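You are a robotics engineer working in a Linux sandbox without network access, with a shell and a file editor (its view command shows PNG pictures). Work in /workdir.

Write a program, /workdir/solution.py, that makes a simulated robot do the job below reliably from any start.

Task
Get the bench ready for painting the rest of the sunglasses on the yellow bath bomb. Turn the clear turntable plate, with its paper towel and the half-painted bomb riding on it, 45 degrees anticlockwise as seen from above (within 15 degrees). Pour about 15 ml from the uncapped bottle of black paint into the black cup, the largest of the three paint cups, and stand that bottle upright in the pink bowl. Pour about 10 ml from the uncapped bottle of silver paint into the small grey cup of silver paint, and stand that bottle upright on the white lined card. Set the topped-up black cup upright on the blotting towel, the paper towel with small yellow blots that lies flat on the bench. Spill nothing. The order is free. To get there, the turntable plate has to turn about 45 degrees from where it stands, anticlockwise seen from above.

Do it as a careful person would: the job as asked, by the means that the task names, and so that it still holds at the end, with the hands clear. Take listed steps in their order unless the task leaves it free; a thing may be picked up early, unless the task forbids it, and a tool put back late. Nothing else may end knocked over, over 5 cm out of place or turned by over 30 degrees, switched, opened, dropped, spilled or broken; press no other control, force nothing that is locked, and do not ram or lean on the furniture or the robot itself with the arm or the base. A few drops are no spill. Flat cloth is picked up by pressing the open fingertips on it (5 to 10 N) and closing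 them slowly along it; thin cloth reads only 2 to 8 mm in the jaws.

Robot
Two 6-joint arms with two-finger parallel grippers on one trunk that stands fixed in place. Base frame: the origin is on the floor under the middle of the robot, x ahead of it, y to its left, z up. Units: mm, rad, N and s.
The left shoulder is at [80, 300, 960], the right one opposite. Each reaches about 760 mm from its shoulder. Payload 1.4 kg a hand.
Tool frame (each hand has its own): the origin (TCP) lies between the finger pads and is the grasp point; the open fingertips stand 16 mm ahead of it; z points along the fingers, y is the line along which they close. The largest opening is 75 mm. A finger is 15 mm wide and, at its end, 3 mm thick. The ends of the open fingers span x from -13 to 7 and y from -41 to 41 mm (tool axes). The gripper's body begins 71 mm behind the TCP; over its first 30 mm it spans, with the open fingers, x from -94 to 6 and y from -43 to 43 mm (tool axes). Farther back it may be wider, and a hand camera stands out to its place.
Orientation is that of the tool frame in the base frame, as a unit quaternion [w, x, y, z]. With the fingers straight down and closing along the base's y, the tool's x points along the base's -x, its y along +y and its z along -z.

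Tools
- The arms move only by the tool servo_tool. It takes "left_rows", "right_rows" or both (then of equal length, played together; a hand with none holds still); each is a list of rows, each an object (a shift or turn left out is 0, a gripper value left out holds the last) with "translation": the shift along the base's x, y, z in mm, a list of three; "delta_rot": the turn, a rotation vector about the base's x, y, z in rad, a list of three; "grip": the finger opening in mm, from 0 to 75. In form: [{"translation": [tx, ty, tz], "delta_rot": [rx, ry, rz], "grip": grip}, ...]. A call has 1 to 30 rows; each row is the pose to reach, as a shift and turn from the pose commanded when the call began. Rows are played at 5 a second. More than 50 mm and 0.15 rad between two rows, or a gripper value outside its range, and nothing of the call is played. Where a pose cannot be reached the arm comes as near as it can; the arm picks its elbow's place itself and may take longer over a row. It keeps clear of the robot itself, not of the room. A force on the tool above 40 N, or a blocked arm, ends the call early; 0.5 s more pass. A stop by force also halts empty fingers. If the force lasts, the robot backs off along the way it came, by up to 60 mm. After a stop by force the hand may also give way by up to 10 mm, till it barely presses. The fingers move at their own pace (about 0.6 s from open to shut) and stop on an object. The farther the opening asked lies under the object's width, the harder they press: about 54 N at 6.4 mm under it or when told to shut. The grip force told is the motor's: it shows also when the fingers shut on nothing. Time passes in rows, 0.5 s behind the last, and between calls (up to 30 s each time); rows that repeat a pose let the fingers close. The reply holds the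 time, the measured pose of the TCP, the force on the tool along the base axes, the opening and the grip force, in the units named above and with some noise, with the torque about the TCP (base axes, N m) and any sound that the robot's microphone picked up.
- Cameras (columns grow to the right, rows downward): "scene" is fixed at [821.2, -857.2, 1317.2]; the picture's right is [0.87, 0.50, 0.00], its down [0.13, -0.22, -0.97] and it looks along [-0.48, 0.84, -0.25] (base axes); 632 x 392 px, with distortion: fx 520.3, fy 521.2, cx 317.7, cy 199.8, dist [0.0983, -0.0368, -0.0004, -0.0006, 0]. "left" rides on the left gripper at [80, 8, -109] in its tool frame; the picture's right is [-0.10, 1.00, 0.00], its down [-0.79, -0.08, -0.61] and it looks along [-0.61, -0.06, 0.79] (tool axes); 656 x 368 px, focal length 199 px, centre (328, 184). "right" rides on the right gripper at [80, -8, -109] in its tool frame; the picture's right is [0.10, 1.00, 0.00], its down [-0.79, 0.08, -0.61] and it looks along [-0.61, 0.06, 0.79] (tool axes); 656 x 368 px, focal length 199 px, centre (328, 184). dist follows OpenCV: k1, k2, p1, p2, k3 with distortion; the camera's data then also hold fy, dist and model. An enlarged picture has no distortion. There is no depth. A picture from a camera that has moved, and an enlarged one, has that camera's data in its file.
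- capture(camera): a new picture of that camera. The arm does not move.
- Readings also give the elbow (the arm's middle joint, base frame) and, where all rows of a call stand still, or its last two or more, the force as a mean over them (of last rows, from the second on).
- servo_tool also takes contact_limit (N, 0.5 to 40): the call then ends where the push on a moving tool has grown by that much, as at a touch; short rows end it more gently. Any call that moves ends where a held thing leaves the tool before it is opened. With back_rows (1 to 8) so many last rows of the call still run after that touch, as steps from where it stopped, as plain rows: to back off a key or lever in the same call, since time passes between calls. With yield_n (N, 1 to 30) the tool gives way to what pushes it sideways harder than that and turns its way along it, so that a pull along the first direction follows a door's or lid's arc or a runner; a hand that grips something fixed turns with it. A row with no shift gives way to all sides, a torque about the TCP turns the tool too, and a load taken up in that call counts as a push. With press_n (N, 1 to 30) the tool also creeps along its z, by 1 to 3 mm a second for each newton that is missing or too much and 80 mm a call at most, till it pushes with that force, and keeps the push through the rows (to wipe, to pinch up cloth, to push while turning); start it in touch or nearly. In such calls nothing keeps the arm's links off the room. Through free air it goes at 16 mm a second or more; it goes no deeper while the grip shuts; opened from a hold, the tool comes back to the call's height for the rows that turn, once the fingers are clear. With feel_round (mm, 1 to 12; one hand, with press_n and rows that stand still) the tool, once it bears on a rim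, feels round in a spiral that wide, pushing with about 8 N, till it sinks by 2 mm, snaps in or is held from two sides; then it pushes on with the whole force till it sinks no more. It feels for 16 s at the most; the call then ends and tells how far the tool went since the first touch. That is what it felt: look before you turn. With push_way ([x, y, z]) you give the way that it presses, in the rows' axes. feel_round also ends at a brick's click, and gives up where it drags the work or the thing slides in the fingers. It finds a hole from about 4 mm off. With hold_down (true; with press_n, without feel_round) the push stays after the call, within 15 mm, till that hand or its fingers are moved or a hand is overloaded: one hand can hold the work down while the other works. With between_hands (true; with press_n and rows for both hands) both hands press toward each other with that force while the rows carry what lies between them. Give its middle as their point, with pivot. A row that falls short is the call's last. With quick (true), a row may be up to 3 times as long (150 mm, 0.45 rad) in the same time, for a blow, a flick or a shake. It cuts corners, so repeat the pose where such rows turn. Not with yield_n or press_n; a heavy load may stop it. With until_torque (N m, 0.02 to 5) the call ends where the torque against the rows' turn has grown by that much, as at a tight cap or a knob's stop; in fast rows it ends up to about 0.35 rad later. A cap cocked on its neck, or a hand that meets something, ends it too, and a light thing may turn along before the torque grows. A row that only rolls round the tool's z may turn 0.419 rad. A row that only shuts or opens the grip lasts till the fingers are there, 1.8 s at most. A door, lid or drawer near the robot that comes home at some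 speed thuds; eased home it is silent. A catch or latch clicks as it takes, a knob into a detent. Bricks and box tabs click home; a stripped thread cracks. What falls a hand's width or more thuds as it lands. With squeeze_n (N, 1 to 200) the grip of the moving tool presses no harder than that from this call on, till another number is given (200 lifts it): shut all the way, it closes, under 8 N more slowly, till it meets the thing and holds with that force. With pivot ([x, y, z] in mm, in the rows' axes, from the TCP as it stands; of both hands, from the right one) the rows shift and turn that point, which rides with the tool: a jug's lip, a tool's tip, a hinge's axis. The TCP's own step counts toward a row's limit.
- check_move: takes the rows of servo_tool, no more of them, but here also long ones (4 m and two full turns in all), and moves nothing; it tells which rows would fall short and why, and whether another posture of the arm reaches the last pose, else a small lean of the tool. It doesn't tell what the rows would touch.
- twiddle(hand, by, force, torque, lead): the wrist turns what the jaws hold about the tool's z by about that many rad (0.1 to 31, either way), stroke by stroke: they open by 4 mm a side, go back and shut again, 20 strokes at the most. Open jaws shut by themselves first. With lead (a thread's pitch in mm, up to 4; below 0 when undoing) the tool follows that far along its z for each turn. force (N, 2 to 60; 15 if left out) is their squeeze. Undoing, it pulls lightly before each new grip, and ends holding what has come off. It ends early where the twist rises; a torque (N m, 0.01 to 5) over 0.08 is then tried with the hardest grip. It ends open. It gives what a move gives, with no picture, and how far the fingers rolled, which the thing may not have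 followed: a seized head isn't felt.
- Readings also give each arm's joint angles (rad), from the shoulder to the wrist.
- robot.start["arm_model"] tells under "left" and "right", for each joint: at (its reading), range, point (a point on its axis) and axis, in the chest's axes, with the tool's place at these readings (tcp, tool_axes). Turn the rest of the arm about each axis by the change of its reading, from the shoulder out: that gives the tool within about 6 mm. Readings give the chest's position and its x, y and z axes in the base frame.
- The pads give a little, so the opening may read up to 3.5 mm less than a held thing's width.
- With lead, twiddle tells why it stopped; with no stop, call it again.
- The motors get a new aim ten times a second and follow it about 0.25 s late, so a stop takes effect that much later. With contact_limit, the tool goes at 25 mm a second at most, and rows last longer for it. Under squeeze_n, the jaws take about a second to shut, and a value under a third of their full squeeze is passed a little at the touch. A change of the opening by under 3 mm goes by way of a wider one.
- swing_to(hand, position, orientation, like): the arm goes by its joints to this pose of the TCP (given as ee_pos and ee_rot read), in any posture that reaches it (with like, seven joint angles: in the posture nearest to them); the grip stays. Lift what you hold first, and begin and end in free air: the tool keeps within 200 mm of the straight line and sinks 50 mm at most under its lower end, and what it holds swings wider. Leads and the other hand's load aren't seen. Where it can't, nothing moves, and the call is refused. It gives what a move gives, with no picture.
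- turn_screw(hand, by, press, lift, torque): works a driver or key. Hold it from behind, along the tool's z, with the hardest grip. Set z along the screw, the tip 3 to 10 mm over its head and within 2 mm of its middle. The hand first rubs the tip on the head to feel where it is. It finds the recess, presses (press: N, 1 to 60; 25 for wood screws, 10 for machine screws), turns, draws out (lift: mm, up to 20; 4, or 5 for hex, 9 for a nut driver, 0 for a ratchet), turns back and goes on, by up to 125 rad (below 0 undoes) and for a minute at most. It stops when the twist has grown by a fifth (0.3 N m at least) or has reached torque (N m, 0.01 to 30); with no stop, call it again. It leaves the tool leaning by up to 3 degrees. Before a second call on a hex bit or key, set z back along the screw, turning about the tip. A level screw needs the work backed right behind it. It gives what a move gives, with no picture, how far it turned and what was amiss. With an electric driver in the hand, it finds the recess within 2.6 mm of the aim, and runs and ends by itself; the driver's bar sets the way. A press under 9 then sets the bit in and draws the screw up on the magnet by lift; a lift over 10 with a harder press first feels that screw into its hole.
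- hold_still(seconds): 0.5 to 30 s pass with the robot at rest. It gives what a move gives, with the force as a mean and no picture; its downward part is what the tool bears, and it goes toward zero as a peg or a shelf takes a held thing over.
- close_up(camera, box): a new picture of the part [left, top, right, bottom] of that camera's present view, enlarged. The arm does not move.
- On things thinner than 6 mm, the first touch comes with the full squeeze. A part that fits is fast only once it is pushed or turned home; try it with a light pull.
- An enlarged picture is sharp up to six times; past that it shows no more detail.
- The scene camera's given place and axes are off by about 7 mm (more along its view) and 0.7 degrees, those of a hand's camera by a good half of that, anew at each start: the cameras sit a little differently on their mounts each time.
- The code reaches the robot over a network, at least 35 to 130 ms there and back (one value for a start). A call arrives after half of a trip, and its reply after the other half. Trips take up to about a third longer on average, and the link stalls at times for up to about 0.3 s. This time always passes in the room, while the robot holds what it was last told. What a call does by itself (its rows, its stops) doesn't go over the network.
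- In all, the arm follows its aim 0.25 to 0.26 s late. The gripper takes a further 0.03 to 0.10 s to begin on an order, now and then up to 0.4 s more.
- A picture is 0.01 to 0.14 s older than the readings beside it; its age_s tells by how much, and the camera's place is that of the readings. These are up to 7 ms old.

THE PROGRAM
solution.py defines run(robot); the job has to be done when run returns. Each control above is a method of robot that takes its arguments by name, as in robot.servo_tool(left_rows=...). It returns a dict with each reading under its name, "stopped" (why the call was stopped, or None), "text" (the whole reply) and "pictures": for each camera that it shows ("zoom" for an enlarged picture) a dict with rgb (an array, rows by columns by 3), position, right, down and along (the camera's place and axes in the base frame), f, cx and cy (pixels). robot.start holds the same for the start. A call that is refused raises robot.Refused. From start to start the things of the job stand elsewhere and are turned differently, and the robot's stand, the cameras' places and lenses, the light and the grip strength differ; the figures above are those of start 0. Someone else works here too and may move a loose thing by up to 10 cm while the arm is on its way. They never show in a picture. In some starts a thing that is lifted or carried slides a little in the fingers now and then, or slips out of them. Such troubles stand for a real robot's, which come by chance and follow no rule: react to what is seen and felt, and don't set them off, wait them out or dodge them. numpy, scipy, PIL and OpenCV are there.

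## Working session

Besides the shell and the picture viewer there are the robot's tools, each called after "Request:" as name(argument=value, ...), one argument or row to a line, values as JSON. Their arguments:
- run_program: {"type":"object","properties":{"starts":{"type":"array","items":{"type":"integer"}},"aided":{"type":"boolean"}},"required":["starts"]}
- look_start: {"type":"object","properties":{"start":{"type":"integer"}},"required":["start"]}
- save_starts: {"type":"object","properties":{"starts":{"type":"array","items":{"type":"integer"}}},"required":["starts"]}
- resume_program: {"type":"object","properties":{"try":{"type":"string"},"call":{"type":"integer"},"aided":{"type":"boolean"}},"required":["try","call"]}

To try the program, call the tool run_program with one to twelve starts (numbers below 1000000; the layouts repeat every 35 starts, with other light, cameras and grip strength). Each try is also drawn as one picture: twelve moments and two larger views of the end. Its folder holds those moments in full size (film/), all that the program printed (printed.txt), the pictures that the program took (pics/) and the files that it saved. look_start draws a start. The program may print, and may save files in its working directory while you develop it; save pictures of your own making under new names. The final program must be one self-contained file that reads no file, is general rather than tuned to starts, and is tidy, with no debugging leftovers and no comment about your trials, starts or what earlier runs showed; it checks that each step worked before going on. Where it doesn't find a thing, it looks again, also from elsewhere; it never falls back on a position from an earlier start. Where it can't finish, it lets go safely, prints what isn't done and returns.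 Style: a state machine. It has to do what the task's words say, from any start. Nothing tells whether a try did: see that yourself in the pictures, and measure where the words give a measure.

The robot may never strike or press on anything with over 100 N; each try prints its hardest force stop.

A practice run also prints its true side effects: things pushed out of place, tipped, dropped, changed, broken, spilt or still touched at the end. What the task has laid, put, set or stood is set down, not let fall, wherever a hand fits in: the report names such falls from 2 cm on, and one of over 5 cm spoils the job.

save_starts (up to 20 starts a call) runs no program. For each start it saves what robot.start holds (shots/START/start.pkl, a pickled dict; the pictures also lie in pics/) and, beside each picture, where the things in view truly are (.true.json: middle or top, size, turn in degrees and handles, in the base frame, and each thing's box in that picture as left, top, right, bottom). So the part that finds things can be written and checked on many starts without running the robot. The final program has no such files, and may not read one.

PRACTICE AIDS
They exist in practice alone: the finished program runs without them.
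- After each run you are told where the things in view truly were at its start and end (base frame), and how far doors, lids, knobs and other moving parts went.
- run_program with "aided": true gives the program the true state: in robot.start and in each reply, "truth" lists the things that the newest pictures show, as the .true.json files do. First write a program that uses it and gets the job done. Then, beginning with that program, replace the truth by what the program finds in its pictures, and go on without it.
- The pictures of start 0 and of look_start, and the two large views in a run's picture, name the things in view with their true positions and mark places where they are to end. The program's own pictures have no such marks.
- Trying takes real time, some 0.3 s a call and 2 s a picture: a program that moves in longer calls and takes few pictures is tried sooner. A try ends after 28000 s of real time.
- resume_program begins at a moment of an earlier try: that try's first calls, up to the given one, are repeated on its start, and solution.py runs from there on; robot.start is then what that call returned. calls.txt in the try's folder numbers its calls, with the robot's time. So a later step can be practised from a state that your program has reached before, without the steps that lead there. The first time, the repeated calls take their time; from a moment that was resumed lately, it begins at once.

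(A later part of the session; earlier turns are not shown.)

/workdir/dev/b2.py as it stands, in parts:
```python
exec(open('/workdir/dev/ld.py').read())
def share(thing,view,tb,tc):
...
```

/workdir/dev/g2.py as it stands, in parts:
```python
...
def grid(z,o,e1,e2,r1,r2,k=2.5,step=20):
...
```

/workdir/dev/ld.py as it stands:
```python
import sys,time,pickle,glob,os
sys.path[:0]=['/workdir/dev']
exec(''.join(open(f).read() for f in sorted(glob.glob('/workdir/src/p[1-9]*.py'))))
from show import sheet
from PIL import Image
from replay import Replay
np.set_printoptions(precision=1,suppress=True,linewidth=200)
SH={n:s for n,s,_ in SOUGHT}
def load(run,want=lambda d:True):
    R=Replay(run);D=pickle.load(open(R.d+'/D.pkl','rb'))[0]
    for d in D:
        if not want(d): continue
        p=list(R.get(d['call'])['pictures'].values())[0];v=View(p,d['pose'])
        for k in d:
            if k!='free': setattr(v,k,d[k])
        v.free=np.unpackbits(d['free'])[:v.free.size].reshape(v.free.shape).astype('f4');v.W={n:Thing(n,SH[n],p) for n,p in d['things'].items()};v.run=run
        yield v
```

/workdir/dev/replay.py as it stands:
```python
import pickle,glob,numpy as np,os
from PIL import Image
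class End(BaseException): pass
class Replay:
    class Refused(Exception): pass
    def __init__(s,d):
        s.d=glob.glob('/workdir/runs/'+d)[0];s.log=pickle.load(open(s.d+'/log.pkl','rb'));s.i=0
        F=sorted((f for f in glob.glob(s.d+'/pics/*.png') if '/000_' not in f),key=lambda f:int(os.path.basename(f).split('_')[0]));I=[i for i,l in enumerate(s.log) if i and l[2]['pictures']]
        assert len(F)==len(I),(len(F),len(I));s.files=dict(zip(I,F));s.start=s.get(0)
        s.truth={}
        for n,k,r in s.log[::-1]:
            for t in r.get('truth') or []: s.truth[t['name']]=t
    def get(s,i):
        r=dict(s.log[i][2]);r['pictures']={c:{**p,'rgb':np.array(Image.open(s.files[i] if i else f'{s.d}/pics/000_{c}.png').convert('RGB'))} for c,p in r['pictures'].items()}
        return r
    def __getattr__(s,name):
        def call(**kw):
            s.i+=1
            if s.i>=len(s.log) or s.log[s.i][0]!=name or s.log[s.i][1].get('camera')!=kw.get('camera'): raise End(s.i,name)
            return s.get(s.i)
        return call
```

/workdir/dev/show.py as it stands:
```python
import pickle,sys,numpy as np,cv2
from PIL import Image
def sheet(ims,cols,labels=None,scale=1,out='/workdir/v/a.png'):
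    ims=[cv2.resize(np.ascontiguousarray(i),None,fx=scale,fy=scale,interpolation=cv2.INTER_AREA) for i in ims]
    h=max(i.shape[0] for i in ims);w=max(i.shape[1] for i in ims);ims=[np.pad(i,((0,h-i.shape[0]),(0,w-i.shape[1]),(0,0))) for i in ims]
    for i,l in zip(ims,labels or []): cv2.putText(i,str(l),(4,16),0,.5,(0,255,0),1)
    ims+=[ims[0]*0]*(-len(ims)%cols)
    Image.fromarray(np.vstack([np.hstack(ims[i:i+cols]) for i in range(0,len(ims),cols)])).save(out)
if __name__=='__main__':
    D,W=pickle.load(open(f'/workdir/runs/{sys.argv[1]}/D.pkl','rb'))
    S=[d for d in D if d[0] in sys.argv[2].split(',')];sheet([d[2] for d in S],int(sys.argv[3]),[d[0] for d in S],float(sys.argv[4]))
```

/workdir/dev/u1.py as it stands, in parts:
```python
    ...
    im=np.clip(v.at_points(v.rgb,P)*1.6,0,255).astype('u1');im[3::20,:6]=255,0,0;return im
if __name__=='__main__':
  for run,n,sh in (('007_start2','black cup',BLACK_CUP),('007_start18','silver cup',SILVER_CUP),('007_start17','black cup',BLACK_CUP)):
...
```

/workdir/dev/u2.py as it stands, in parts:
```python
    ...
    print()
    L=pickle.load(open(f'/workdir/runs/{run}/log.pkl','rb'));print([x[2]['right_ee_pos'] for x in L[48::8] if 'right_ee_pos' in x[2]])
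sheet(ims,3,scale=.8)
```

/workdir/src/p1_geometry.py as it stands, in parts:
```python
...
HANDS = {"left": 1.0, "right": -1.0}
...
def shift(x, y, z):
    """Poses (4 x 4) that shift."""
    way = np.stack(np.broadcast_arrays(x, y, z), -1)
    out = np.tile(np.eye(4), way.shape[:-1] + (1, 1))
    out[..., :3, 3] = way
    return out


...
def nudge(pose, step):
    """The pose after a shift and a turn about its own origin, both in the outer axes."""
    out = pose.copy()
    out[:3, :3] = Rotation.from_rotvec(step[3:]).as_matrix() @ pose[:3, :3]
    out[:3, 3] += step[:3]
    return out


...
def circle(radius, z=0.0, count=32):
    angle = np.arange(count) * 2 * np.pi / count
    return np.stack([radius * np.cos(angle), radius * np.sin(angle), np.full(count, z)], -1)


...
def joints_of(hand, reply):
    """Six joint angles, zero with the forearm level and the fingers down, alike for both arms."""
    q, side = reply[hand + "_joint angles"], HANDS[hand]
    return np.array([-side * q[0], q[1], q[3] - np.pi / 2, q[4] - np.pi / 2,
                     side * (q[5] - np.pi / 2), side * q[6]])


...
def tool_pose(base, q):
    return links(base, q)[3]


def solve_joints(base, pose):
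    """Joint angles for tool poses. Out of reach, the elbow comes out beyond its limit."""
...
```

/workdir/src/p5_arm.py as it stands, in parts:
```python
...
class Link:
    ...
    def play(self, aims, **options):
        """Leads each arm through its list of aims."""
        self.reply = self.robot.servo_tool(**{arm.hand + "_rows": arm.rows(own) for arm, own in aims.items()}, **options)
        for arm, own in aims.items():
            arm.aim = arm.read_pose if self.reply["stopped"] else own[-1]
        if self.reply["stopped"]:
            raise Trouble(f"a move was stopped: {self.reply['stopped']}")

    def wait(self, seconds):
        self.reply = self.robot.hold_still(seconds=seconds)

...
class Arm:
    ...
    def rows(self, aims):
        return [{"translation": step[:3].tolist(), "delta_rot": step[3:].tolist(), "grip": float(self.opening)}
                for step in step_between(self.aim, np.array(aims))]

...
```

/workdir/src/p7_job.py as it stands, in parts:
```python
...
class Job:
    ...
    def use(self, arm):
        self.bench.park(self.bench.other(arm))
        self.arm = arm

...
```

```bash
cd /workdir; sed -n '23,$p' runs/009_start0/trace.txt | grep -v "view None\|  search" | sed 's/  */ /g; s/ True//' | cut -c1-190 | head -150
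```

```text
35 35.5 view left [-2.2 0.3 -0.8 0. -0.2 -0. ] {'silver bottle': 0.17}
36 35.5 view right [-2.4 -0. -1. 0.1 -0.1 -0. ] 
36 35.5 == TURN turntable
37 58.0 grip 0.00 w 0.00 f 0.00 z 1123.22
38 63.2 went right [681.4 30.9 982. ] [0.53, 1.0, -0.68, -1.37, -0.43, -1.54]
39 63.2 view right [ 0.3 0.4 -6.1 -0.2 0.4 0.3] 
41 65.7 view right [ 0.6 -0.2 -1.2 -0.2 0. -0.3] 
43 68.1 settle [ -0.6 0.2 -13.1 -0. 0.6 0.1] -> [-0.3 -0.4 -0.7 0.1 -0.1 -0. ]
45 70.9 view right False [0. 0. 0. 0. 0. 0.] 
48 74.0 settle [-0.5 -7.2 9.4 -0.5 -0. -0.2] -> [ 1.9 2.4 5.2 0.6 -0.8 -0.1]
50 76.3 view right [-2.4 1.9 0.6 0.2 0. 0.4] 
53 79.7 settle [ 2.8 -2.1 1.5 0.3 -0.7 -0.3] -> [ 1.8 -2. 0.4 -0. -0.2 -0.6]
56 88.8 went right [ 490.2 -91.6 1075. ] [0.5, 0.43, -0.56, -0.53, -0.21, -0.26]
57 88.8 view right [ 0.5 -1.1 1.6 0. -0.2 -0.3] 
58 88.8 refine [775.2 -23.8] 86.28 0.89
58 88.8 INSPECTED turntable [775.2 -23.8 900. ] 86.28 TRUE [773.0, -29.0, 916.0] 54.1
58 88.8 == CHOOSE turntable
59 93.0 went right [ 256.2 -301.5 1124.3] [0.0, -0.45, 0.05, -0.15, 0.0, 0.0]
61 93.0 view left [ 0.4 0.2 0.2 0.1 -0.1 -0. ] {'silver bottle': 0.21}
62 93.0 view right [-1.8 0.1 0.2 -0.1 -0.5 0.2] 
62 93.0 == PICK silver bottle
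63 97.1 grip 66.00 w 65.50 f 0.10 z 1125.29
64 100.1 went right [ 434.5 -175.3 1031.7] [0.52, -0.12, 0.48, -1.27, -0.59, -0.4]
65 100.1 view right [-1. -0.9 -2.4 -0.1 0.3 0. ] 
66 100.1 edges stand [ 0.1 0.2 1.1 0.2 0.5 -0. ] 0.69
68 102.8 view right [-0.2 1. -0.1 0.1 0. 0.2] {'silver bottle': 0.24}
69 102.8 edges stand [ 3.2 -0.1 -0.8 -0.3 -0.8 -0. ] 0.69
72 106.4 settle [ 4.1 -4.3 -3.1 -0.4 0.1 -0. ] -> [ 0.2 0. 0.9 0. 0.1 -0.2]
74 108.4 view right [-0.4 -0.2 -0.6 -0. 0. 0.2] {'blotting towel': 0.12, 'silver bottle': 0.1}
75 108.4 edges stand [-0.9 0.5 -0. 0.2 -0.7 0. ] 0.76
75 108.4 settle [-0.3 0.5 -0.7 0.1 -0. -0.1] -> [-0.3 0.5 -0.7 0.1 -0. -0.1]
76 110.5 grip 0.00 w 36.50 f 53.60 z 949.55
77 110.5 view right [ 0. -0.2 -0.3 -0.1 -0. 0.1] {'silver bottle': 0.17}
78 110.5 view right [-0. -0.2 -0. 0. -0. 0. ] {'blotting towel': 0.12} held [ 496. -185.8 951.5] 0.02 TRUE [493.0, -187.0, 951.0] 0 w 36.50
79 110.5 edges held [ 1.3 1.1 0. 0.3 -2.9 0. ] 0.81
81 113.4 view right [-0.1 -0.2 0. 0. -0. 0. ] held [ 493.6 -186.9 952.9] 1.72 TRUE [491.0, -188.0, 953.0] 2 w 36.50
82 113.4 edges held [ 1.1 1.2 0.1 0.4 -2.6 0. ] 0.81
82 113.4 == POUR silver bottle
83 118.8 went right [ 523. -146.3 1058.2] [0.26, 0.49, -0.56, -0.56, 0.27, 0.35]
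84 118.8 view right [ 1.4 -0.7 0.5 -0.4 0. -0.5] held [ 526.4 -147.6 1060. ] 20.52 TRUE [524.0, -151.0, 1060.0] 21 w 36.50
85 118.8 refine [489.9 -21.7] -0.00 0.71
85 118.8 level 9.40 0.54 ml 10.28
85 118.8 DOSE silver cup 0.00 at 0.00 onset 81.00
86 123.4 went right [504.8 -71.4 985.8] [0.49, 0.56, -0.4, -0.63, 0.18, 1.04]
87 123.4 view right [ 0.1 -1.5 -0.3 0. -0. -0.2] held [505.4 -71.2 987.1] 39.79 TRUE [504.0, -76.0, 988.0] 40 w 36.50
88 123.4 edges held [ 1.8 1.9 0.3 0.8 -2.7 0. ] 0.70
89 125.2 settle [ 1.2 3.7 -1.4 -0. -0.5 0.5] -> [ 0.6 0. -0.5 -0.1 0.1 0.1]
91 128.3 view right [ 0.2 -0.3 -1.4 0.3 0.1 -0.1] held [510.3 -76.4 957.3] 69.14 TRUE [509.0, -81.0, 959.0] 69 w 36.50
92 128.3 edges held [-1.1 1.3 0.3 0.4 0.2 -0. ] 0.61
95 132.0 settle [ 0.1 -1.6 0.3 -0.9 -0.1 -0.1] -> [ 0.7 0.9 3. 0.4 -0.4 -0.1]
98 134.3 view left [ 0. -0.3 -0.2 -0. 0.2 -0.1] 
99 134.3 view right [-0.3 0.9 0.2 0.1 -0.1 0.1] held [510.2 -77.8 947.9] 77.57 TRUE [508.0, -82.0, 950.0] 78 w 36.50
102 143.9 view right [-0.3 0.1 -0.4 -0. 0. -0. ] held [510.2 -77.4 952. ] 83.93 TRUE [508.0, -81.0, 954.0] 84 w 36.50
103 148.4 == POUR silver bottle
104 152.7 went right [ 524.8 -145.8 1052.7] [0.26, 0.5, -0.57, -0.56, 0.27, 0.35]
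105 152.7 view right [-0.2 0.1 0.9 -0.4 -0.1 0.3] held [ 525.4 -144.9 1055. ] 21.26 TRUE [523.0, -149.0, 1055.0] 21 w 36.50
106 152.7 refine [489.8 -21.6] -0.00 0.75
106 152.7 level 11.70 0.53 ml 13.37
106 152.7 DOSE silver cup 3.09 at 83.93 onset 82.96
107 157.4 went right [505.4 -70.1 975.8] [0.49, 0.56, -0.4, -0.63, 0.18, 1.04]
108 157.4 view right [ 0.2 -2.1 -0. 0.1 -0.1 -0.4] held [506.5 -70.5 977.5] 39.70 TRUE [505.0, -76.0, 979.0] 40 w 36.50
109 157.4 edges held [-2.3 1.2 0.3 0.1 1.2 -0. ] 0.68
110 159.1 settle [ 0. 3.1 8.3 0.1 -1.4 0.8] -> [ 0.3 1.2 1.9 0.3 -0.1 0.2]
112 162.3 view right [-0.1 0.9 -1. 0.2 0.1 0.1] held [509.1 -76.3 966.4] 69.26 TRUE [507.0, -81.0, 968.0] 69 w 36.50
113 162.3 edges held [ 6.8 0.8 -0.3 0.3 -8.8 0. ] 0.65
116 166.0 settle [ 1.7 -0.3 -9. -8.9 -0.5 -4.2] -> [ 0.7 -1. 1.5 -0.5 -0.2 0.1]
119 168.6 view left [-0.1 -0.1 0. -0. -0.2 0. ] 
120 168.6 view right [ 0.4 -0.1 -1.5 0.1 0.1 -0.1] held [511.1 -78.2 946.5] 77.72 TRUE [510.0, -81.0, 948.0] 86 w 36.50
123 178.3 view right [ 0.1 -0.2 0.1 0.1 0. -0. ] held [510.8 -78.1 951.1] 84.25 TRUE [510.0, -80.0, 952.0] 92 w 36.50
124 182.7 == POUR silver bottle
125 187.4 went right [ 501.1 -140.3 1057.4] [0.35, 0.56, -0.76, -0.33, -0.0, 0.01]
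126 187.4 view right [-0.7 0.7 1.1 -0.3 0. 0.4] held [ 500. -139. 1059.6] 21.16 TRUE [499.0, -142.0, 1061.0] 30 w 36.50
127 187.4 refine [490.4 -21.4] -0.00 0.75
127 187.4 level 22.70 0.49 ml 31.67
127 187.4 DOSE silver cup 21.39 at 84.25 onset 77.57
127 187.4 == PLACE silver bottle
128 191.6 went right [ 319.5 -230.5 1039. ] [0.35, -0.26, 0.28, -0.48, -0.26, -0.45]
129 191.6 view right [-2. -0.1 -0.9 0.4 -0.3 0.1] held [ 317.9 -229.9 1040.1] 20.63 TRUE [317.0, -231.0, 1041.0] 30 w 36.50
130 191.6 refine [ 371. -121.6] -2.27 1.00
130 191.6 INSPECTED card [ 371. -121.6 900. ] -2.27 TRUE [371.0, -124.0, 901.0] 0
131 194.9 went right [ 370.6 -123.8 1029.7] [0.7, -0.16, 0.4, -0.98, -0.53, -0.49]
133 194.9 view left [ 0.1 0.4 0.1 0. -0. 0. ] 
134 194.9 view right [-0.5 -0.5 -2.3 -0.1 0.2 -0.1] held [ 369.7 -124.3 1028.3] 0.39 TRUE [369.0, -126.0, 1029.0] 9 w 36.50
135 194.9 edges held [ 1.9 1. 0.9 0.4 0.8 -0. ] 0.74
137 199.0 view right [ 0.7 -0.6 1. 0. -0.2 -0.2] held [ 370.8 -122.9 969.9] 0.22 TRUE [370.0, -125.0, 971.0] 9 w 36.50
138 199.0 edges held [ 2.2 -0.6 1. -0.6 0.9 0. ] 0.74
139 200.9 settle [ 0.3 1.3 -9.4 -0.1 -0.2 0.1] -> [ 0.3 -0.4 -0.2 -0.1 0.3 -0. ]
141 204.2 grip 66.00 w 66.40 f 0.00 z 952.38
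143 210.0 went right [ 392.1 -197.1 1052.4] [0.32, 0.21, -0.26, -0.25, -0.16, -0.47]
144 210.0 view right [ 1.3 1.1 0.3 0. -0.1 0.2] 
145 210.0 refine [ 362.6 -119.3] -0.00 0.79
145 210.0 INSPECTED silver bottle [ 362.6 -119.3 902. ] -0.00 TRUE [363.0, -122.0, 954.0] 0
145 210.0 == CHOOSE silver bottle
146 213.5 went right [ 255. -301.3 1123.9] [0.0, -0.45, 0.05, -0.15, 0.0, 0.0]
148 213.5 view left [-0.1 -0.2 -0.2 -0. -0.1 -0.1] 
149 213.5 view right [-1.9 -0.6 0.3 -0.1 -0.2 -0.3] 
149 213.5 == PICK black bottle
150 217.4 grip 66.00 w 66.10 f 0.00 z 1119.95
151 220.9 went left [ 471.8 249.5 1037.2] [0.15, 0.18, 0.07, -0.8, -0.94, -0.91]
152 220.9 view left [-0.3 0.6 -1.8 0.2 0.4 0.2] {'turntable': 0.11, 'black bottle': 0.34}
152 220.9 !! Moved('the black bottle does not show where it was')
152 220.9 == RECOVER black bottle
154 225.3 went left [ 501.4 195.1 1074.5] [-0.15, 0.35, -0.43, -0.54, -0.34, -0.43]
155 225.3 view left [ 0.8 0.7 0.3 -0.1 0. 0.2] {'silver bottle': 0.28}
156 225.3 refine [503.5 198. ] 0.00 0.96
156 225.3 INSPECTED black bottle [503.5 198. 900. ] 0.00 TRUE [505.0, 194.0, 951.0] 0
156 225.3 == CHOOSE black bottle
157 229.2 went left [ 255.5 300.3 1123.4] [0.0, -0.45, 0.05, -0.15, 0.0, 0.0]
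159 229.2 view left [-1.1 -0.7 -0.8 -0.3 -0.3 -0.4] 
160 229.2 view right [ 0.3 0.2 -0.1 -0. -0.1 0.1] 
160 229.2 == PICK black bottle
161 232.9 grip 66.00 w 66.10 f 0.10 z 1123.07
162 236.4 went left [ 469.2 249.2 1035.3] [0.15, 0.18, 0.07, -0.8, -0.94, -0.91]
163 236.4 view left [-0.3 1.3 -1.3 0.3 0.3 0.3] {'black bottle': 0.34}
164 236.4 edges stand [ 2.1 0.8 1. 0.7 -0. 0. ] 0.75
166 239.4 view left [-0.6 2.1 -0.3 0.1 0.1 0.2] {'black bottle': 0.45}
167 239.4 edges stand [ 1.8 -1.2 -1. -0.4 -1. -0. ] 0.74
170 243.1 settle [-3.8 -6.1 -7.1 0.5 1.3 0.1] -> [ 0.6 0.1 2.6 0. -0.3 0. ]
172 245.1 view left [ 0. -1.2 -0.4 -0. -0. -0.1] {'black bottle': 0.41}
173 245.1 edges stand [-1.3 0.4 0.2 0. -0.1 0. ] 0.80
174 246.8 settle [-0.8 1.2 -6. 0.3 0.3 -0.2] -> [-0. 0.7 0.1 -0. -0. -0.1]
175 248.2 grip 0.00 w 36.20 f 53.70 z 958.07
176 248.2 view left [-0. 0.1 0.3 0. -0. 0. ] {'black bottle': 0.28}
177 248.2 view left [-0.1 -0.1 -0. -0. -0. 0. ] held [504.4 195.5 951.5] 0.01 TRUE [505.0, 194.0, 952.0] 0 w 36.20
178 248.2 edges held [-0.9 -0. 0.5 0.2 0.4 -0. ] 0.85
180 251.2 view left [ 0.2 0.1 -0.4 -0.1 0. -0.1] held [501.2 195.6 954.5] 1.63 TRUE [501.0, 194.0, 955.0] 1 w 36.20
181 251.2 edges held [-0.6 -0.1 0.2 0. -0.2 0. ] 0.87
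181 251.2 == POUR black bottle
182 256.6 went left [ 325.6 46.6 1069.5] [-0.75, 0.31, -0.47, -0.17, -0.11, -0.28]
183 256.6 view left [ 0.7 -2.1 0.1 -0.2 -0.1 0.1] held [ 324. 48.5 1065.2] 39.53 TRUE [324.0, 48.0, 1067.0] 40 w 36.20
184 256.6 refine [444.4 96.2] 0.00 0.75
184 256.6 level 8.60 0.86 ml 13.00
184 256.6 DOSE black cup 0.00 at 0.00 onset 81.00
185 262.9 went left [ 412.3 62.3 1000.9] [-0.6, 0.36, -0.22, -0.47, 0.27, 1.2]
186 262.9 view left [-2.4 -1. 0.3 -0.3 0.1 -0.4] held [406.8 56.6 996.1] 40.65 TRUE [406.0, 53.0, 998.0] 41 w 36.20
187 262.9 edges held [ 2.5 -0.3 1.4 0.1 -1.7 0. ] 0.84
188 264.6 settle [ 6.2 2.3 -1.3 0.3 -0.6 1.1] -> [0.9 1. 0.2 0.1 0.2 0.3]
190 267.8 view left [ 0. 0.5 -0.5 0.2 -0.1 0.1] held [408.3 52. 968.6] 68.77 TRUE [408.0, 49.0, 971.0] 69 w 36.20
191 267.8 edges held [15.2 0.5 3.7 0.7 -8.2 0.1] 0.66
194 271.4 settle [-7. -3.3 3.4 -6.5 6.6 -2.9] -> [ 0.3 0.9 -0.3 -0. 0. 0.4]
197 274.0 view left [ 0.4 0.5 -0.5 0. -0.1 0.1] {'lid': 0.18} held [406.6 49.6 960.6] 77.59 TRUE [403.0, 46.0, 970.0] 86 w 36.20
198 274.0 view right [-0.2 0.2 -0.4 -0. 0.1 0. ] 
199 279.1 !! Moved('the lid does not show where it was')
199 279.1 == RECOVER black bottle
201 284.9 went left [ 430.4 -31. 1118.5] [-0.78, 0.35, -0.5, -0.73, 0.19, 0.18]
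202 284.9 view left [-0.2 0.3 0.4 0.1 0.3 0.1] held [ 435.8 -34. 1113.4] 1.14 TRUE [427.0, -31.0, 1111.0] 9 w 36.20
203 284.9 refine [ 502.3 -319. ] 0.00 0.96
203 284.9 INSPECTED lid [ 502.3 -319. 900. ] 0.00 
203 284.9 == POUR black bottle
204 289.4 went left [ 382.3 204.3 1072.7] [-0.38, 0.03, -0.12, -0.34, 0.35, 0.66]
```

```bash
cd /workdir && for s in 1 10; do awk '/== TURN/{p=1} /== PICK/{exit} p' runs/009_start$s/trace.txt | grep -v "view None\|  search" | sed 's/  */ /g; s/ True//' | cut -c1-150 | head -34; done; awk '/== PICK black/{p=1} p' runs/009_start1/trace.txt | grep -v "view None\|  search" | sed 's/  */ /g; s/ True//' | cut -c1-170 | head -50
cat > dev/fr.py <<'E'
exec(open('/workdir/dev/ld.py').read())
import matplotlib;matplotlib.use('Agg');import matplotlib.pyplot as plt
def calls(run):
    L=pickle.load(open(f'/workdir/runs/{run}/log.pkl','rb'));B={h:shift(60,300*s,960) for h,s in HANDS.items()}
    aim={h:tool_pose(B[h],joints_of(h,L[0][2])) for h in HANDS};last=L[0][2]
    for i,(n,k,r) in enumerate(L[1:],1):
        if n!='servo_tool':
            if n=='hold_still': last=r
            continue
        for h in HANDS:
            if h+'_rows' in k:
                A=np.array([aim[h]]+[nudge(aim[h],np.r_[x['translation'],x['delta_rot']]) for x in k[h+'_rows']]);aim[h]=A[-1]
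                if r['stopped']: aim[h]=tool_pose(B[h],joints_of(h,r));continue
                yield i,h,solve_joints(B[h],A),joints_of(h,last),joints_of(h,r),r
        last=r
if __name__=='__main__':
  fig,ax=plt.subplots(3,6,figsize=(19,9))
  for row,run in enumerate(sys.argv[1:]):
    for i,h,Q,q0,q1,r in calls(run):
        for j in range(6):
            d=q1[j]-q0[j];ax[row,j].plot(np.arcsinh(d/.005),Q[-1,j]-q1[j],'.',color='r' if h=='left' else 'b');ax[row,j].grid(True)
  plt.tight_layout();plt.savefig('/workdir/v/a.png',dpi=80)
E
OMP_NUM_THREADS=1 python3 dev/fr.py 009_start0 009_start1 009_start10
```

```text
36 35.6 == TURN turntable
37 58.8 grip 0.00 w 0.00 f 0.00 z 1113.61
38 63.1 went right [ 667.2 -388.7 973.6] [0.04, 0.79, -0.45, -1.2, -0.43, 1.23]
39 63.1 view right [-2.6 0. 2.4 0.1 0.1 0.1] 
41 65.7 view right [-1.5 1. 0.2 -0.1 0.2 0.1] 
44 69.1 settle [ 1. -0.3 -14.7 -0.5 0.5 -0.1] -> [-0.3 0.1 0.5 0.2 -0.2 0. ]
46 71.5 view right [-0.2 2. -0.4 0.2 -0.1 0.4] 
49 74.8 settle [-4. -7.6 8.2 -0.5 0.1 -0.4] -> [ 4.2 0.9 7. -0.2 -1.2 0.1]
51 77.2 view right [-0.3 0.2 -1.6 -0.2 -0.2 -0.1] 
54 80.6 settle [ 3.9 -0.8 5.8 0.1 -1.3 1. ] -> [ 0.2 1.2 -0. -0. -0. 0.2]
57 89.3 went right [ 563.6 -435. 1041.2] [-0.27, 0.57, -0.62, -0.62, 0.06, 0.08]
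58 89.3 view right [ 4.2 -2.9 1.2 -0.2 -0.1 0. ] 
59 89.3 refine [ 770.2 -445.7] 68.42 0.89
59 89.3 INSPECTED turntable [ 770.2 -445.7 900. ] 68.42 TRUE [774.0, -428.0, 916.0] 45.5
59 89.3 !! Trouble('the plate has turned by 38 degrees')
59 89.3 == RECOVER turntable
60 91.1 == CHOOSE turntable
61 94.9 went right [ 259.7 -300.6 1115.5] [0.0, -0.45, 0.05, -0.15, 0.0, 0.0]
63 94.9 view left [ 0. -0.1 0.2 0. -0.2 -0. ] 
64 94.9 view right [ 1.1 -0.4 -5. 0. -0.5 -0.1] 
64 94.9 == TURN turntable
65 98.3 grip 0.00 w 0.00 f 0.00 z 1111.58
66 102.9 went right [ 661.6 -448.7 982.2] [-0.39, 0.73, -0.31, -1.34, 0.33, -1.32]
67 102.9 view right [-2.2 3.4 1.8 0.3 0.4 0.2] 
69 105.6 view right [-0.9 0.5 0.4 0.1 -0.1 -0.1] 
72 109.1 settle [ 0.4 -0.8 -16.4 0.3 0.6 -0.3] -> [-0.1 1. -3.3 -0.4 0.6 -0.2]
74 110.8 view right [-0.7 -1.6 -0.1 -0.2 0. -0.3] 
77 114.2 settle [-0.9 4.4 -4.6 -0.1 1. 0.6] -> [ 0.2 2.7 -1.6 0.4 0.1 -0.1]
79 116.0 view right False [0. 0. 0. 0. 0. 0.] 
82 119.2 settle [-0.2 0.2 -2.4 0.6 0. 0. ] -> [-0.5 1.3 -1.3 -0.2 0.4 -0.1]
85 127.4 went right [ 539.8 -468.8 1032.7] [-0.25, 0.59, -0.63, -0.54, -0.39, -0.5]
86 127.4 view right [ 5.2 -1.4 0.5 0.3 -0.5 -0. ] 
87 127.4 refine [ 769.6 -444.7] 75.15 0.79
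87 127.4 INSPECTED turntable [ 769.6 -444.7 900. ] 75.15 TRUE [774.0, -428.0, 916.0] 63.2
36 36.5 == TURN turntable
37 59.2 grip 0.00 w 0.00 f 0.10 z 1122.87
38 64.4 went left [735. 81.8 978. ] [-0.3, 0.99, -0.62, -1.5, 0.19, 1.4]
39 64.4 view left [ 2.1 -1. -5.4 0. 0.3 -0.1] 
41 67.0 view left False [0. 0. 0. 0. 0. 0.] 
43 69.3 settle [ -0.8 -1.5 -15.4 -0.1 0.5 0.4] -> [-0.6 0. 0.5 -0. 0.1 -0.2]
45 71.4 view left [ 0.4 1. -0.2 -0.2 -0.5 -0.4] 
48 74.9 settle [-4.2 -3.1 8.4 -0.2 0.5 -0.7] -> [ 2.6 2.2 2.5 0. -0.9 0.3]
50 77.1 view left [-0.5 -0. -0.5 0.4 0.4 -0.1] 
53 80.5 settle [ 7.4 0.6 2.1 -1.3 -1.6 1.1] -> [ 1. 1.7 -0.3 0.1 -0.2 0.1]
56 91.2 went left [ 511. 51.9 1044. ] [-0.45, 0.57, -0.64, -0.57, -0.27, -0.33]
57 91.2 view left [-2.6 0.2 2.1 0.5 -0. 0.7] 
58 91.2 refine [833.1 21.2] 99.57 0.61
58 91.2 INSPECTED turntable [833.1 21.2 900. ] 99.57 TRUE [828.0, 21.0, 916.0] 70.2
58 91.2 !! Trouble('the plate has turned by 67 degrees')
58 91.2 == RECOVER turntable
59 93.0 == CHOOSE turntable
60 96.9 went left [ 256.3 300.3 1128.7] [0.0, -0.45, 0.05, -0.15, 0.0, 0.0]
62 96.9 view left [-2.3 -0.2 -1.9 -0.3 -0.3 -0.3] {'turntable': 0.16}
63 96.9 view right [ 0.2 -0.3 0.2 -0.1 -0.2 -0.1] 
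63 96.9 == TURN turntable
63 96.9 !! Trouble('the plate has turned too far')
63 96.9 == RECOVER turntable
64 99.7 == CHOOSE turntable
66 99.7 view left [ 0. 0. -0.1 -0. 0. 0. ] 
67 99.7 view right [ 0. -0. 0.1 -0. 0. -0. ] 
181 259.3 == PICK black bottle
182 263.0 grip 66.00 w 66.00 f 0.10 z 1110.51
183 266.3 went right [ 476.8 -251.7 1040.2] [-0.04, -0.1, 0.47, -1.39, 0.5, 0.28]
184 266.3 view right [-5.8 1.5 -1.9 -0. 0.4 0.3] {'black bottle': 0.1}
185 266.3 edges stand [17.5 -0.1 -0.7 0.2 1.1 -0. ] 0.59
185 266.3 !! Moved('the black bottle does not show before the fingers')
185 266.3 == RECOVER black bottle
187 271.1 went right [ 524.9 -218.9 1071.1] [0.15, 0.38, -0.45, -0.59, 0.13, 0.16]
188 271.1 view right [ 4.9 -0.6 0.8 0.1 -0.1 -0.3] 
189 271.1 refine [ 530.8 -219.2] -0.00 0.92
189 271.1 INSPECTED black bottle [ 530.8 -219.2 900. ] -0.00 TRUE [540.0, -204.0, 951.0] 0
189 271.1 == CHOOSE black bottle
190 275.1 went right [ 257.3 -299.9 1114.4] [0.0, -0.45, 0.05, -0.15, 0.0, 0.0]
192 275.1 view left [ 0.1 0.1 0. -0. -0. -0. ] 
193 275.1 view right [ 1.1 0.5 -4.1 0. -0.2 0.3] {'silver bottle': 0.1}
193 275.1 == PICK black bottle
194 278.9 grip 66.00 w 66.00 f 0.10 z 1110.05
195 282.2 went right [ 478.2 -247.6 1040.3] [-0.04, -0.1, 0.46, -1.39, 0.5, 0.28]
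196 282.2 view right [-4.8 -0.5 -0.5 -0.1 0.1 -0.1] {'black bottle': 0.16}
197 282.2 edges stand [ 0.5 0.9 1.5 0.5 -0.4 0. ] 0.56
199 285.0 view right [-1.6 -1.5 -0.4 -0. -0.1 -0.3] 
200 285.0 edges stand [ 2.4 0. -0.8 -0.1 -0.4 -0. ] 0.69
203 288.8 settle [ 4.2 5.9 0.8 -0. 0. 0.1] -> [-1. 0.1 -1.2 -0.1 0.2 -0. ]
205 290.7 view right [-0.8 -0.5 0.3 0. -0. 0.2] {'blotting towel': 0.12}
206 290.7 edges stand [-0.3 0.3 0.9 0.6 0.3 -0. ] 0.75
209 294.4 settle [ 3.5 1.1 0.5 0.2 -0.5 -0.4] -> [-2.1 -0.4 -2.3 -0.1 0.4 0.1]
210 296.1 grip 0.00 w 35.50 f 54.00 z 959.75
211 296.1 view right [ 0. 0.1 0.1 0. -0. -0.1] 
212 296.1 view right [-0. 0. -0.1 0. -0.1 -0. ] {'blotting towel': 0.12} held [ 532.6 -217. 951.5] 0.01 TRUE [539.0, -203.0, 952.0] 1 w 35.50
213 296.1 edges held [ 1. 0.3 0.3 -0.4 -3.2 -0. ] 0.82
215 299.2 view right [ 0.1 -0.1 -1.7 0.1 0. 0. ] held [ 529. -217.4 951.8] 2.15 TRUE [537.0, -203.0, 952.0] 1 w 35.50
216 299.2 edges held [ 0.1 0.1 -0.1 0.1 -0.4 0. ] 0.83
216 299.2 == POUR black bottle
217 302.7 !! Trouble('a move was stopped: stopped in row 9 (right hand): the held thing left the tool; the commanded pose is now the measured one')
217 302.7 == RECOVER black bottle
219 305.3 grip 75.00 w 75.00 f 0.10 z 1071.27
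220 307.9 went right [ 464.6 -231.2 1066.7] [0.14, 0.13, -0.14, -0.66, 0.14, 0.17]
221 307.9 view right [ 5.4 1.4 0.9 -0.1 -0.4 -0.2] 
222 307.9 refine [ 511.3 -214.5] -0.00 1.00
222 307.9 INSPECTED black bottle [ 511.3 -214.5 900. ] -0.00 TRUE [520.0, -200.0, 951.0] 0
222 307.9 == CHOOSE black bottle
223 311.6 went right [ 257.6 -299.8 1114.1] [0.0, -0.45, 0.05, -0.15, 0.0, 0.0]
225 311.6 view left [ 0.3 -0.2 -0.4 -0. 0.1 -0.1] {'black bottle': 0.1}
226 311.6 view right [ 2.4 0.6 -0.7 0.2 -0.5 0.4] {'silver bottle': 0.1}
226 311.6 == PICK black bottle
227 315.7 grip 66.00 w 66.00 f 0.10 z 1114.60
228 318.7 went right [ 464.1 -251.9 1038.5] [-0.11, -0.08, 0.42, -1.27, 0.71, 0.44]
229 318.7 view right [-5.9 -0.7 -1.4 -0.2 0.4 -0.2] 
230 318.7 edges stand [ 2. 0.9 1.4 -0. 0.9 0. ] 0.64
232 321.6 view right [-1.7 -1.2 -0.1 0.1 -0.1 -0.3] Traceback (most recent call last):
  File "/workdir/dev/fr.py", line 2, in <module>
    import matplotlib;matplotlib.use('Agg');import matplotlib.pyplot as plt
    ^^^^^^^^^^^^^^^^^
ModuleNotFoundError: No module named 'matplotlib'
```

View /workdir/v/a.png

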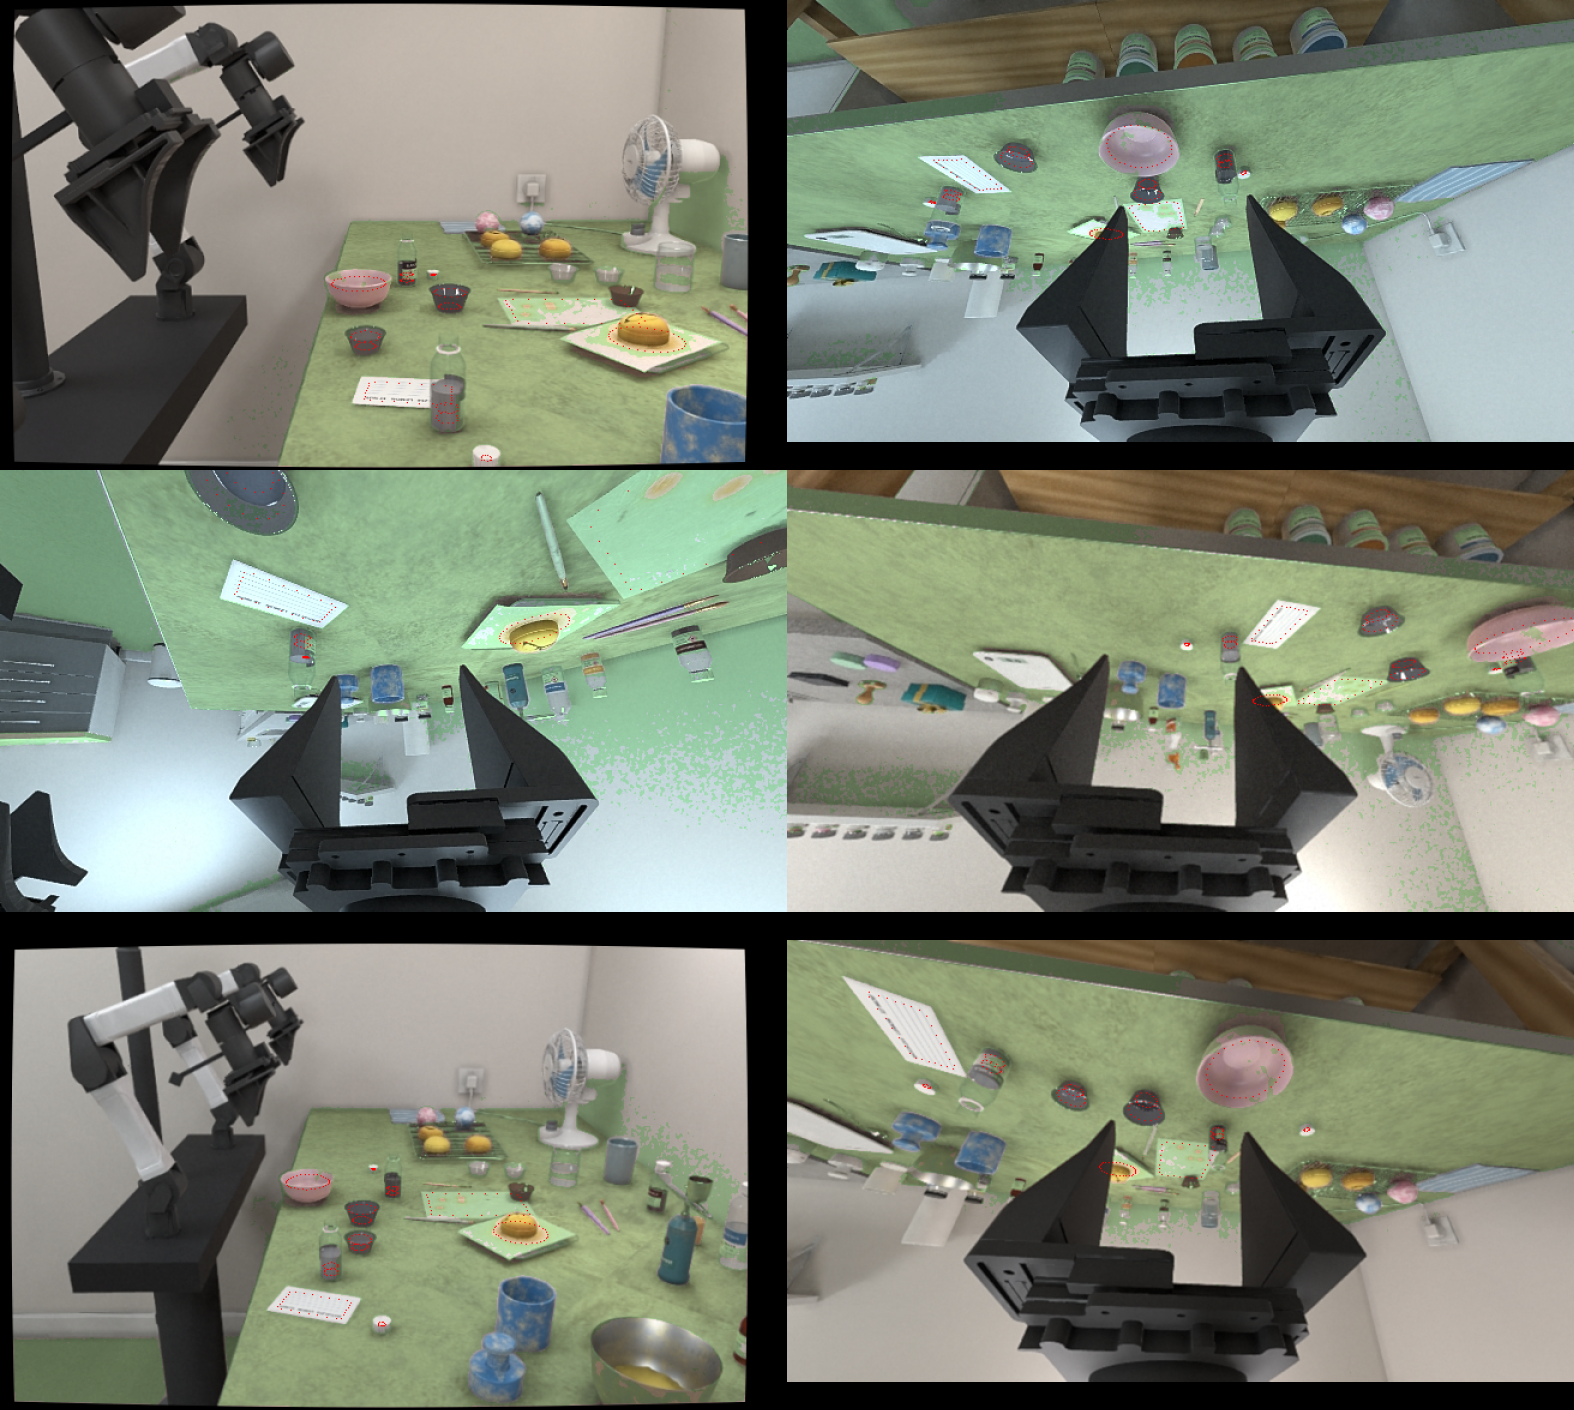

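```bash
cd /workdir && python3 - <<'E'
s=open('dev/fr.py').read()
s=s.replace("import matplotlib;matplotlib.use('Agg');import matplotlib.pyplot as plt\n","")
s=s[:s.index("if __name__")]+'''if __name__=='__main__':
  np.set_printoptions(precision=1)
  im=np.full((900,1800,3),255,np.uint8)
  for row,run in enumerate(sys.argv[1:]):
    C=list(calls(run))
    for h in HANDS:
      o=[]
      for j in range(6):
        X=[];Y=[]
        for i,hh,Q,q0,q1,r in C:
            if hh!=h: continue
            x=q0[j]
            for q in Q[:,j]: x=np.clip(x,q-.012,q+.012)
            s=(Q[-1,j]-x)/.012
            v=Q[-1,j]-Q[max(-len(Q),-6),j]
            cv2.circle(im,(int(300*j+150+25*np.arcsinh(v/.002)),int(300*row+150-5000*(Q[-1,j]-q1[j]))),2,(255,0,0) if h=='left' else (0,0,255),-1)
            if abs(s)>.99 and np.ptp(Q[:,j])>.04: X.append([1,s]);Y.append(Q[-1,j]-q1[j])
        X,Y=np.array(X),np.array(Y)*1e3;c=np.linalg.lstsq(X,Y,rcond=None)[0];o.append('%s ±%.1f'%(c,np.std(Y-X@c)))
        for k in range(-2,3): cv2.line(im,(300*j+5,300*row+150+50*k),(300*j+295,300*row+150+50*k),(0,0,0) if k==0 else (200,200,200))
      print(run,h,*o)
  Image.fromarray(im).save('/workdir/v/a.png')
'''
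open('dev/fr.py','w').write(s)
E
OMP_NUM_THREADS=1 python3 dev/fr.py 009_start0 009_start1 009_start10
```

```text
009_start0 left [-0.8  3.7] ±1.9 [ 2.  10.8] ±6.9 [-2.1  8.4] ±7.0 [0.2 4. ] ±17.2 [-1.7  8.9] ±4.0 [0.2 6. ] ±2.5
009_start0 right [-0.4  2.7] ±1.4 [-0.8  9. ] ±4.8 [-2.4  8.3] ±5.7 [0.1 6.3] ±6.8 [-2.2  6.9] ±4.4 [0.3 5.4] ±2.8
009_start1 left [0.1 3.9] ±2.1 [-1.8  8.6] ±4.8 [3.5 2.1] ±7.0 [0.3 6.5] ±3.9 [-1.   6.2] ±3.3 [0.3 7.5] ±2.2
009_start1 right [0.1 3.4] ±3.4 [-1.2 10.1] ±6.1 [-2.5  6.2] ±10.0 [-1.4  7.5] ±8.2 [-1.3  8.2] ±4.9 [-0.8  4. ] ±3.8
009_start10 left [2.  3.9] ±2.7 [0.3 9.6] ±5.6 [-1.8  8.4] ±11.5 [-1.9  4.8] ±8.4 [0.3 6.4] ±5.2 [0.6 5.1] ±3.8
009_start10 right [-0.4  2.4] ±3.5 [0. 9.] ±4.3 [-1.7  5.9] ±7.8 [-1.4  5.3] ±5.7 [0.1 7.2] ±6.2 [-1.4  3.8] ±3.9
```

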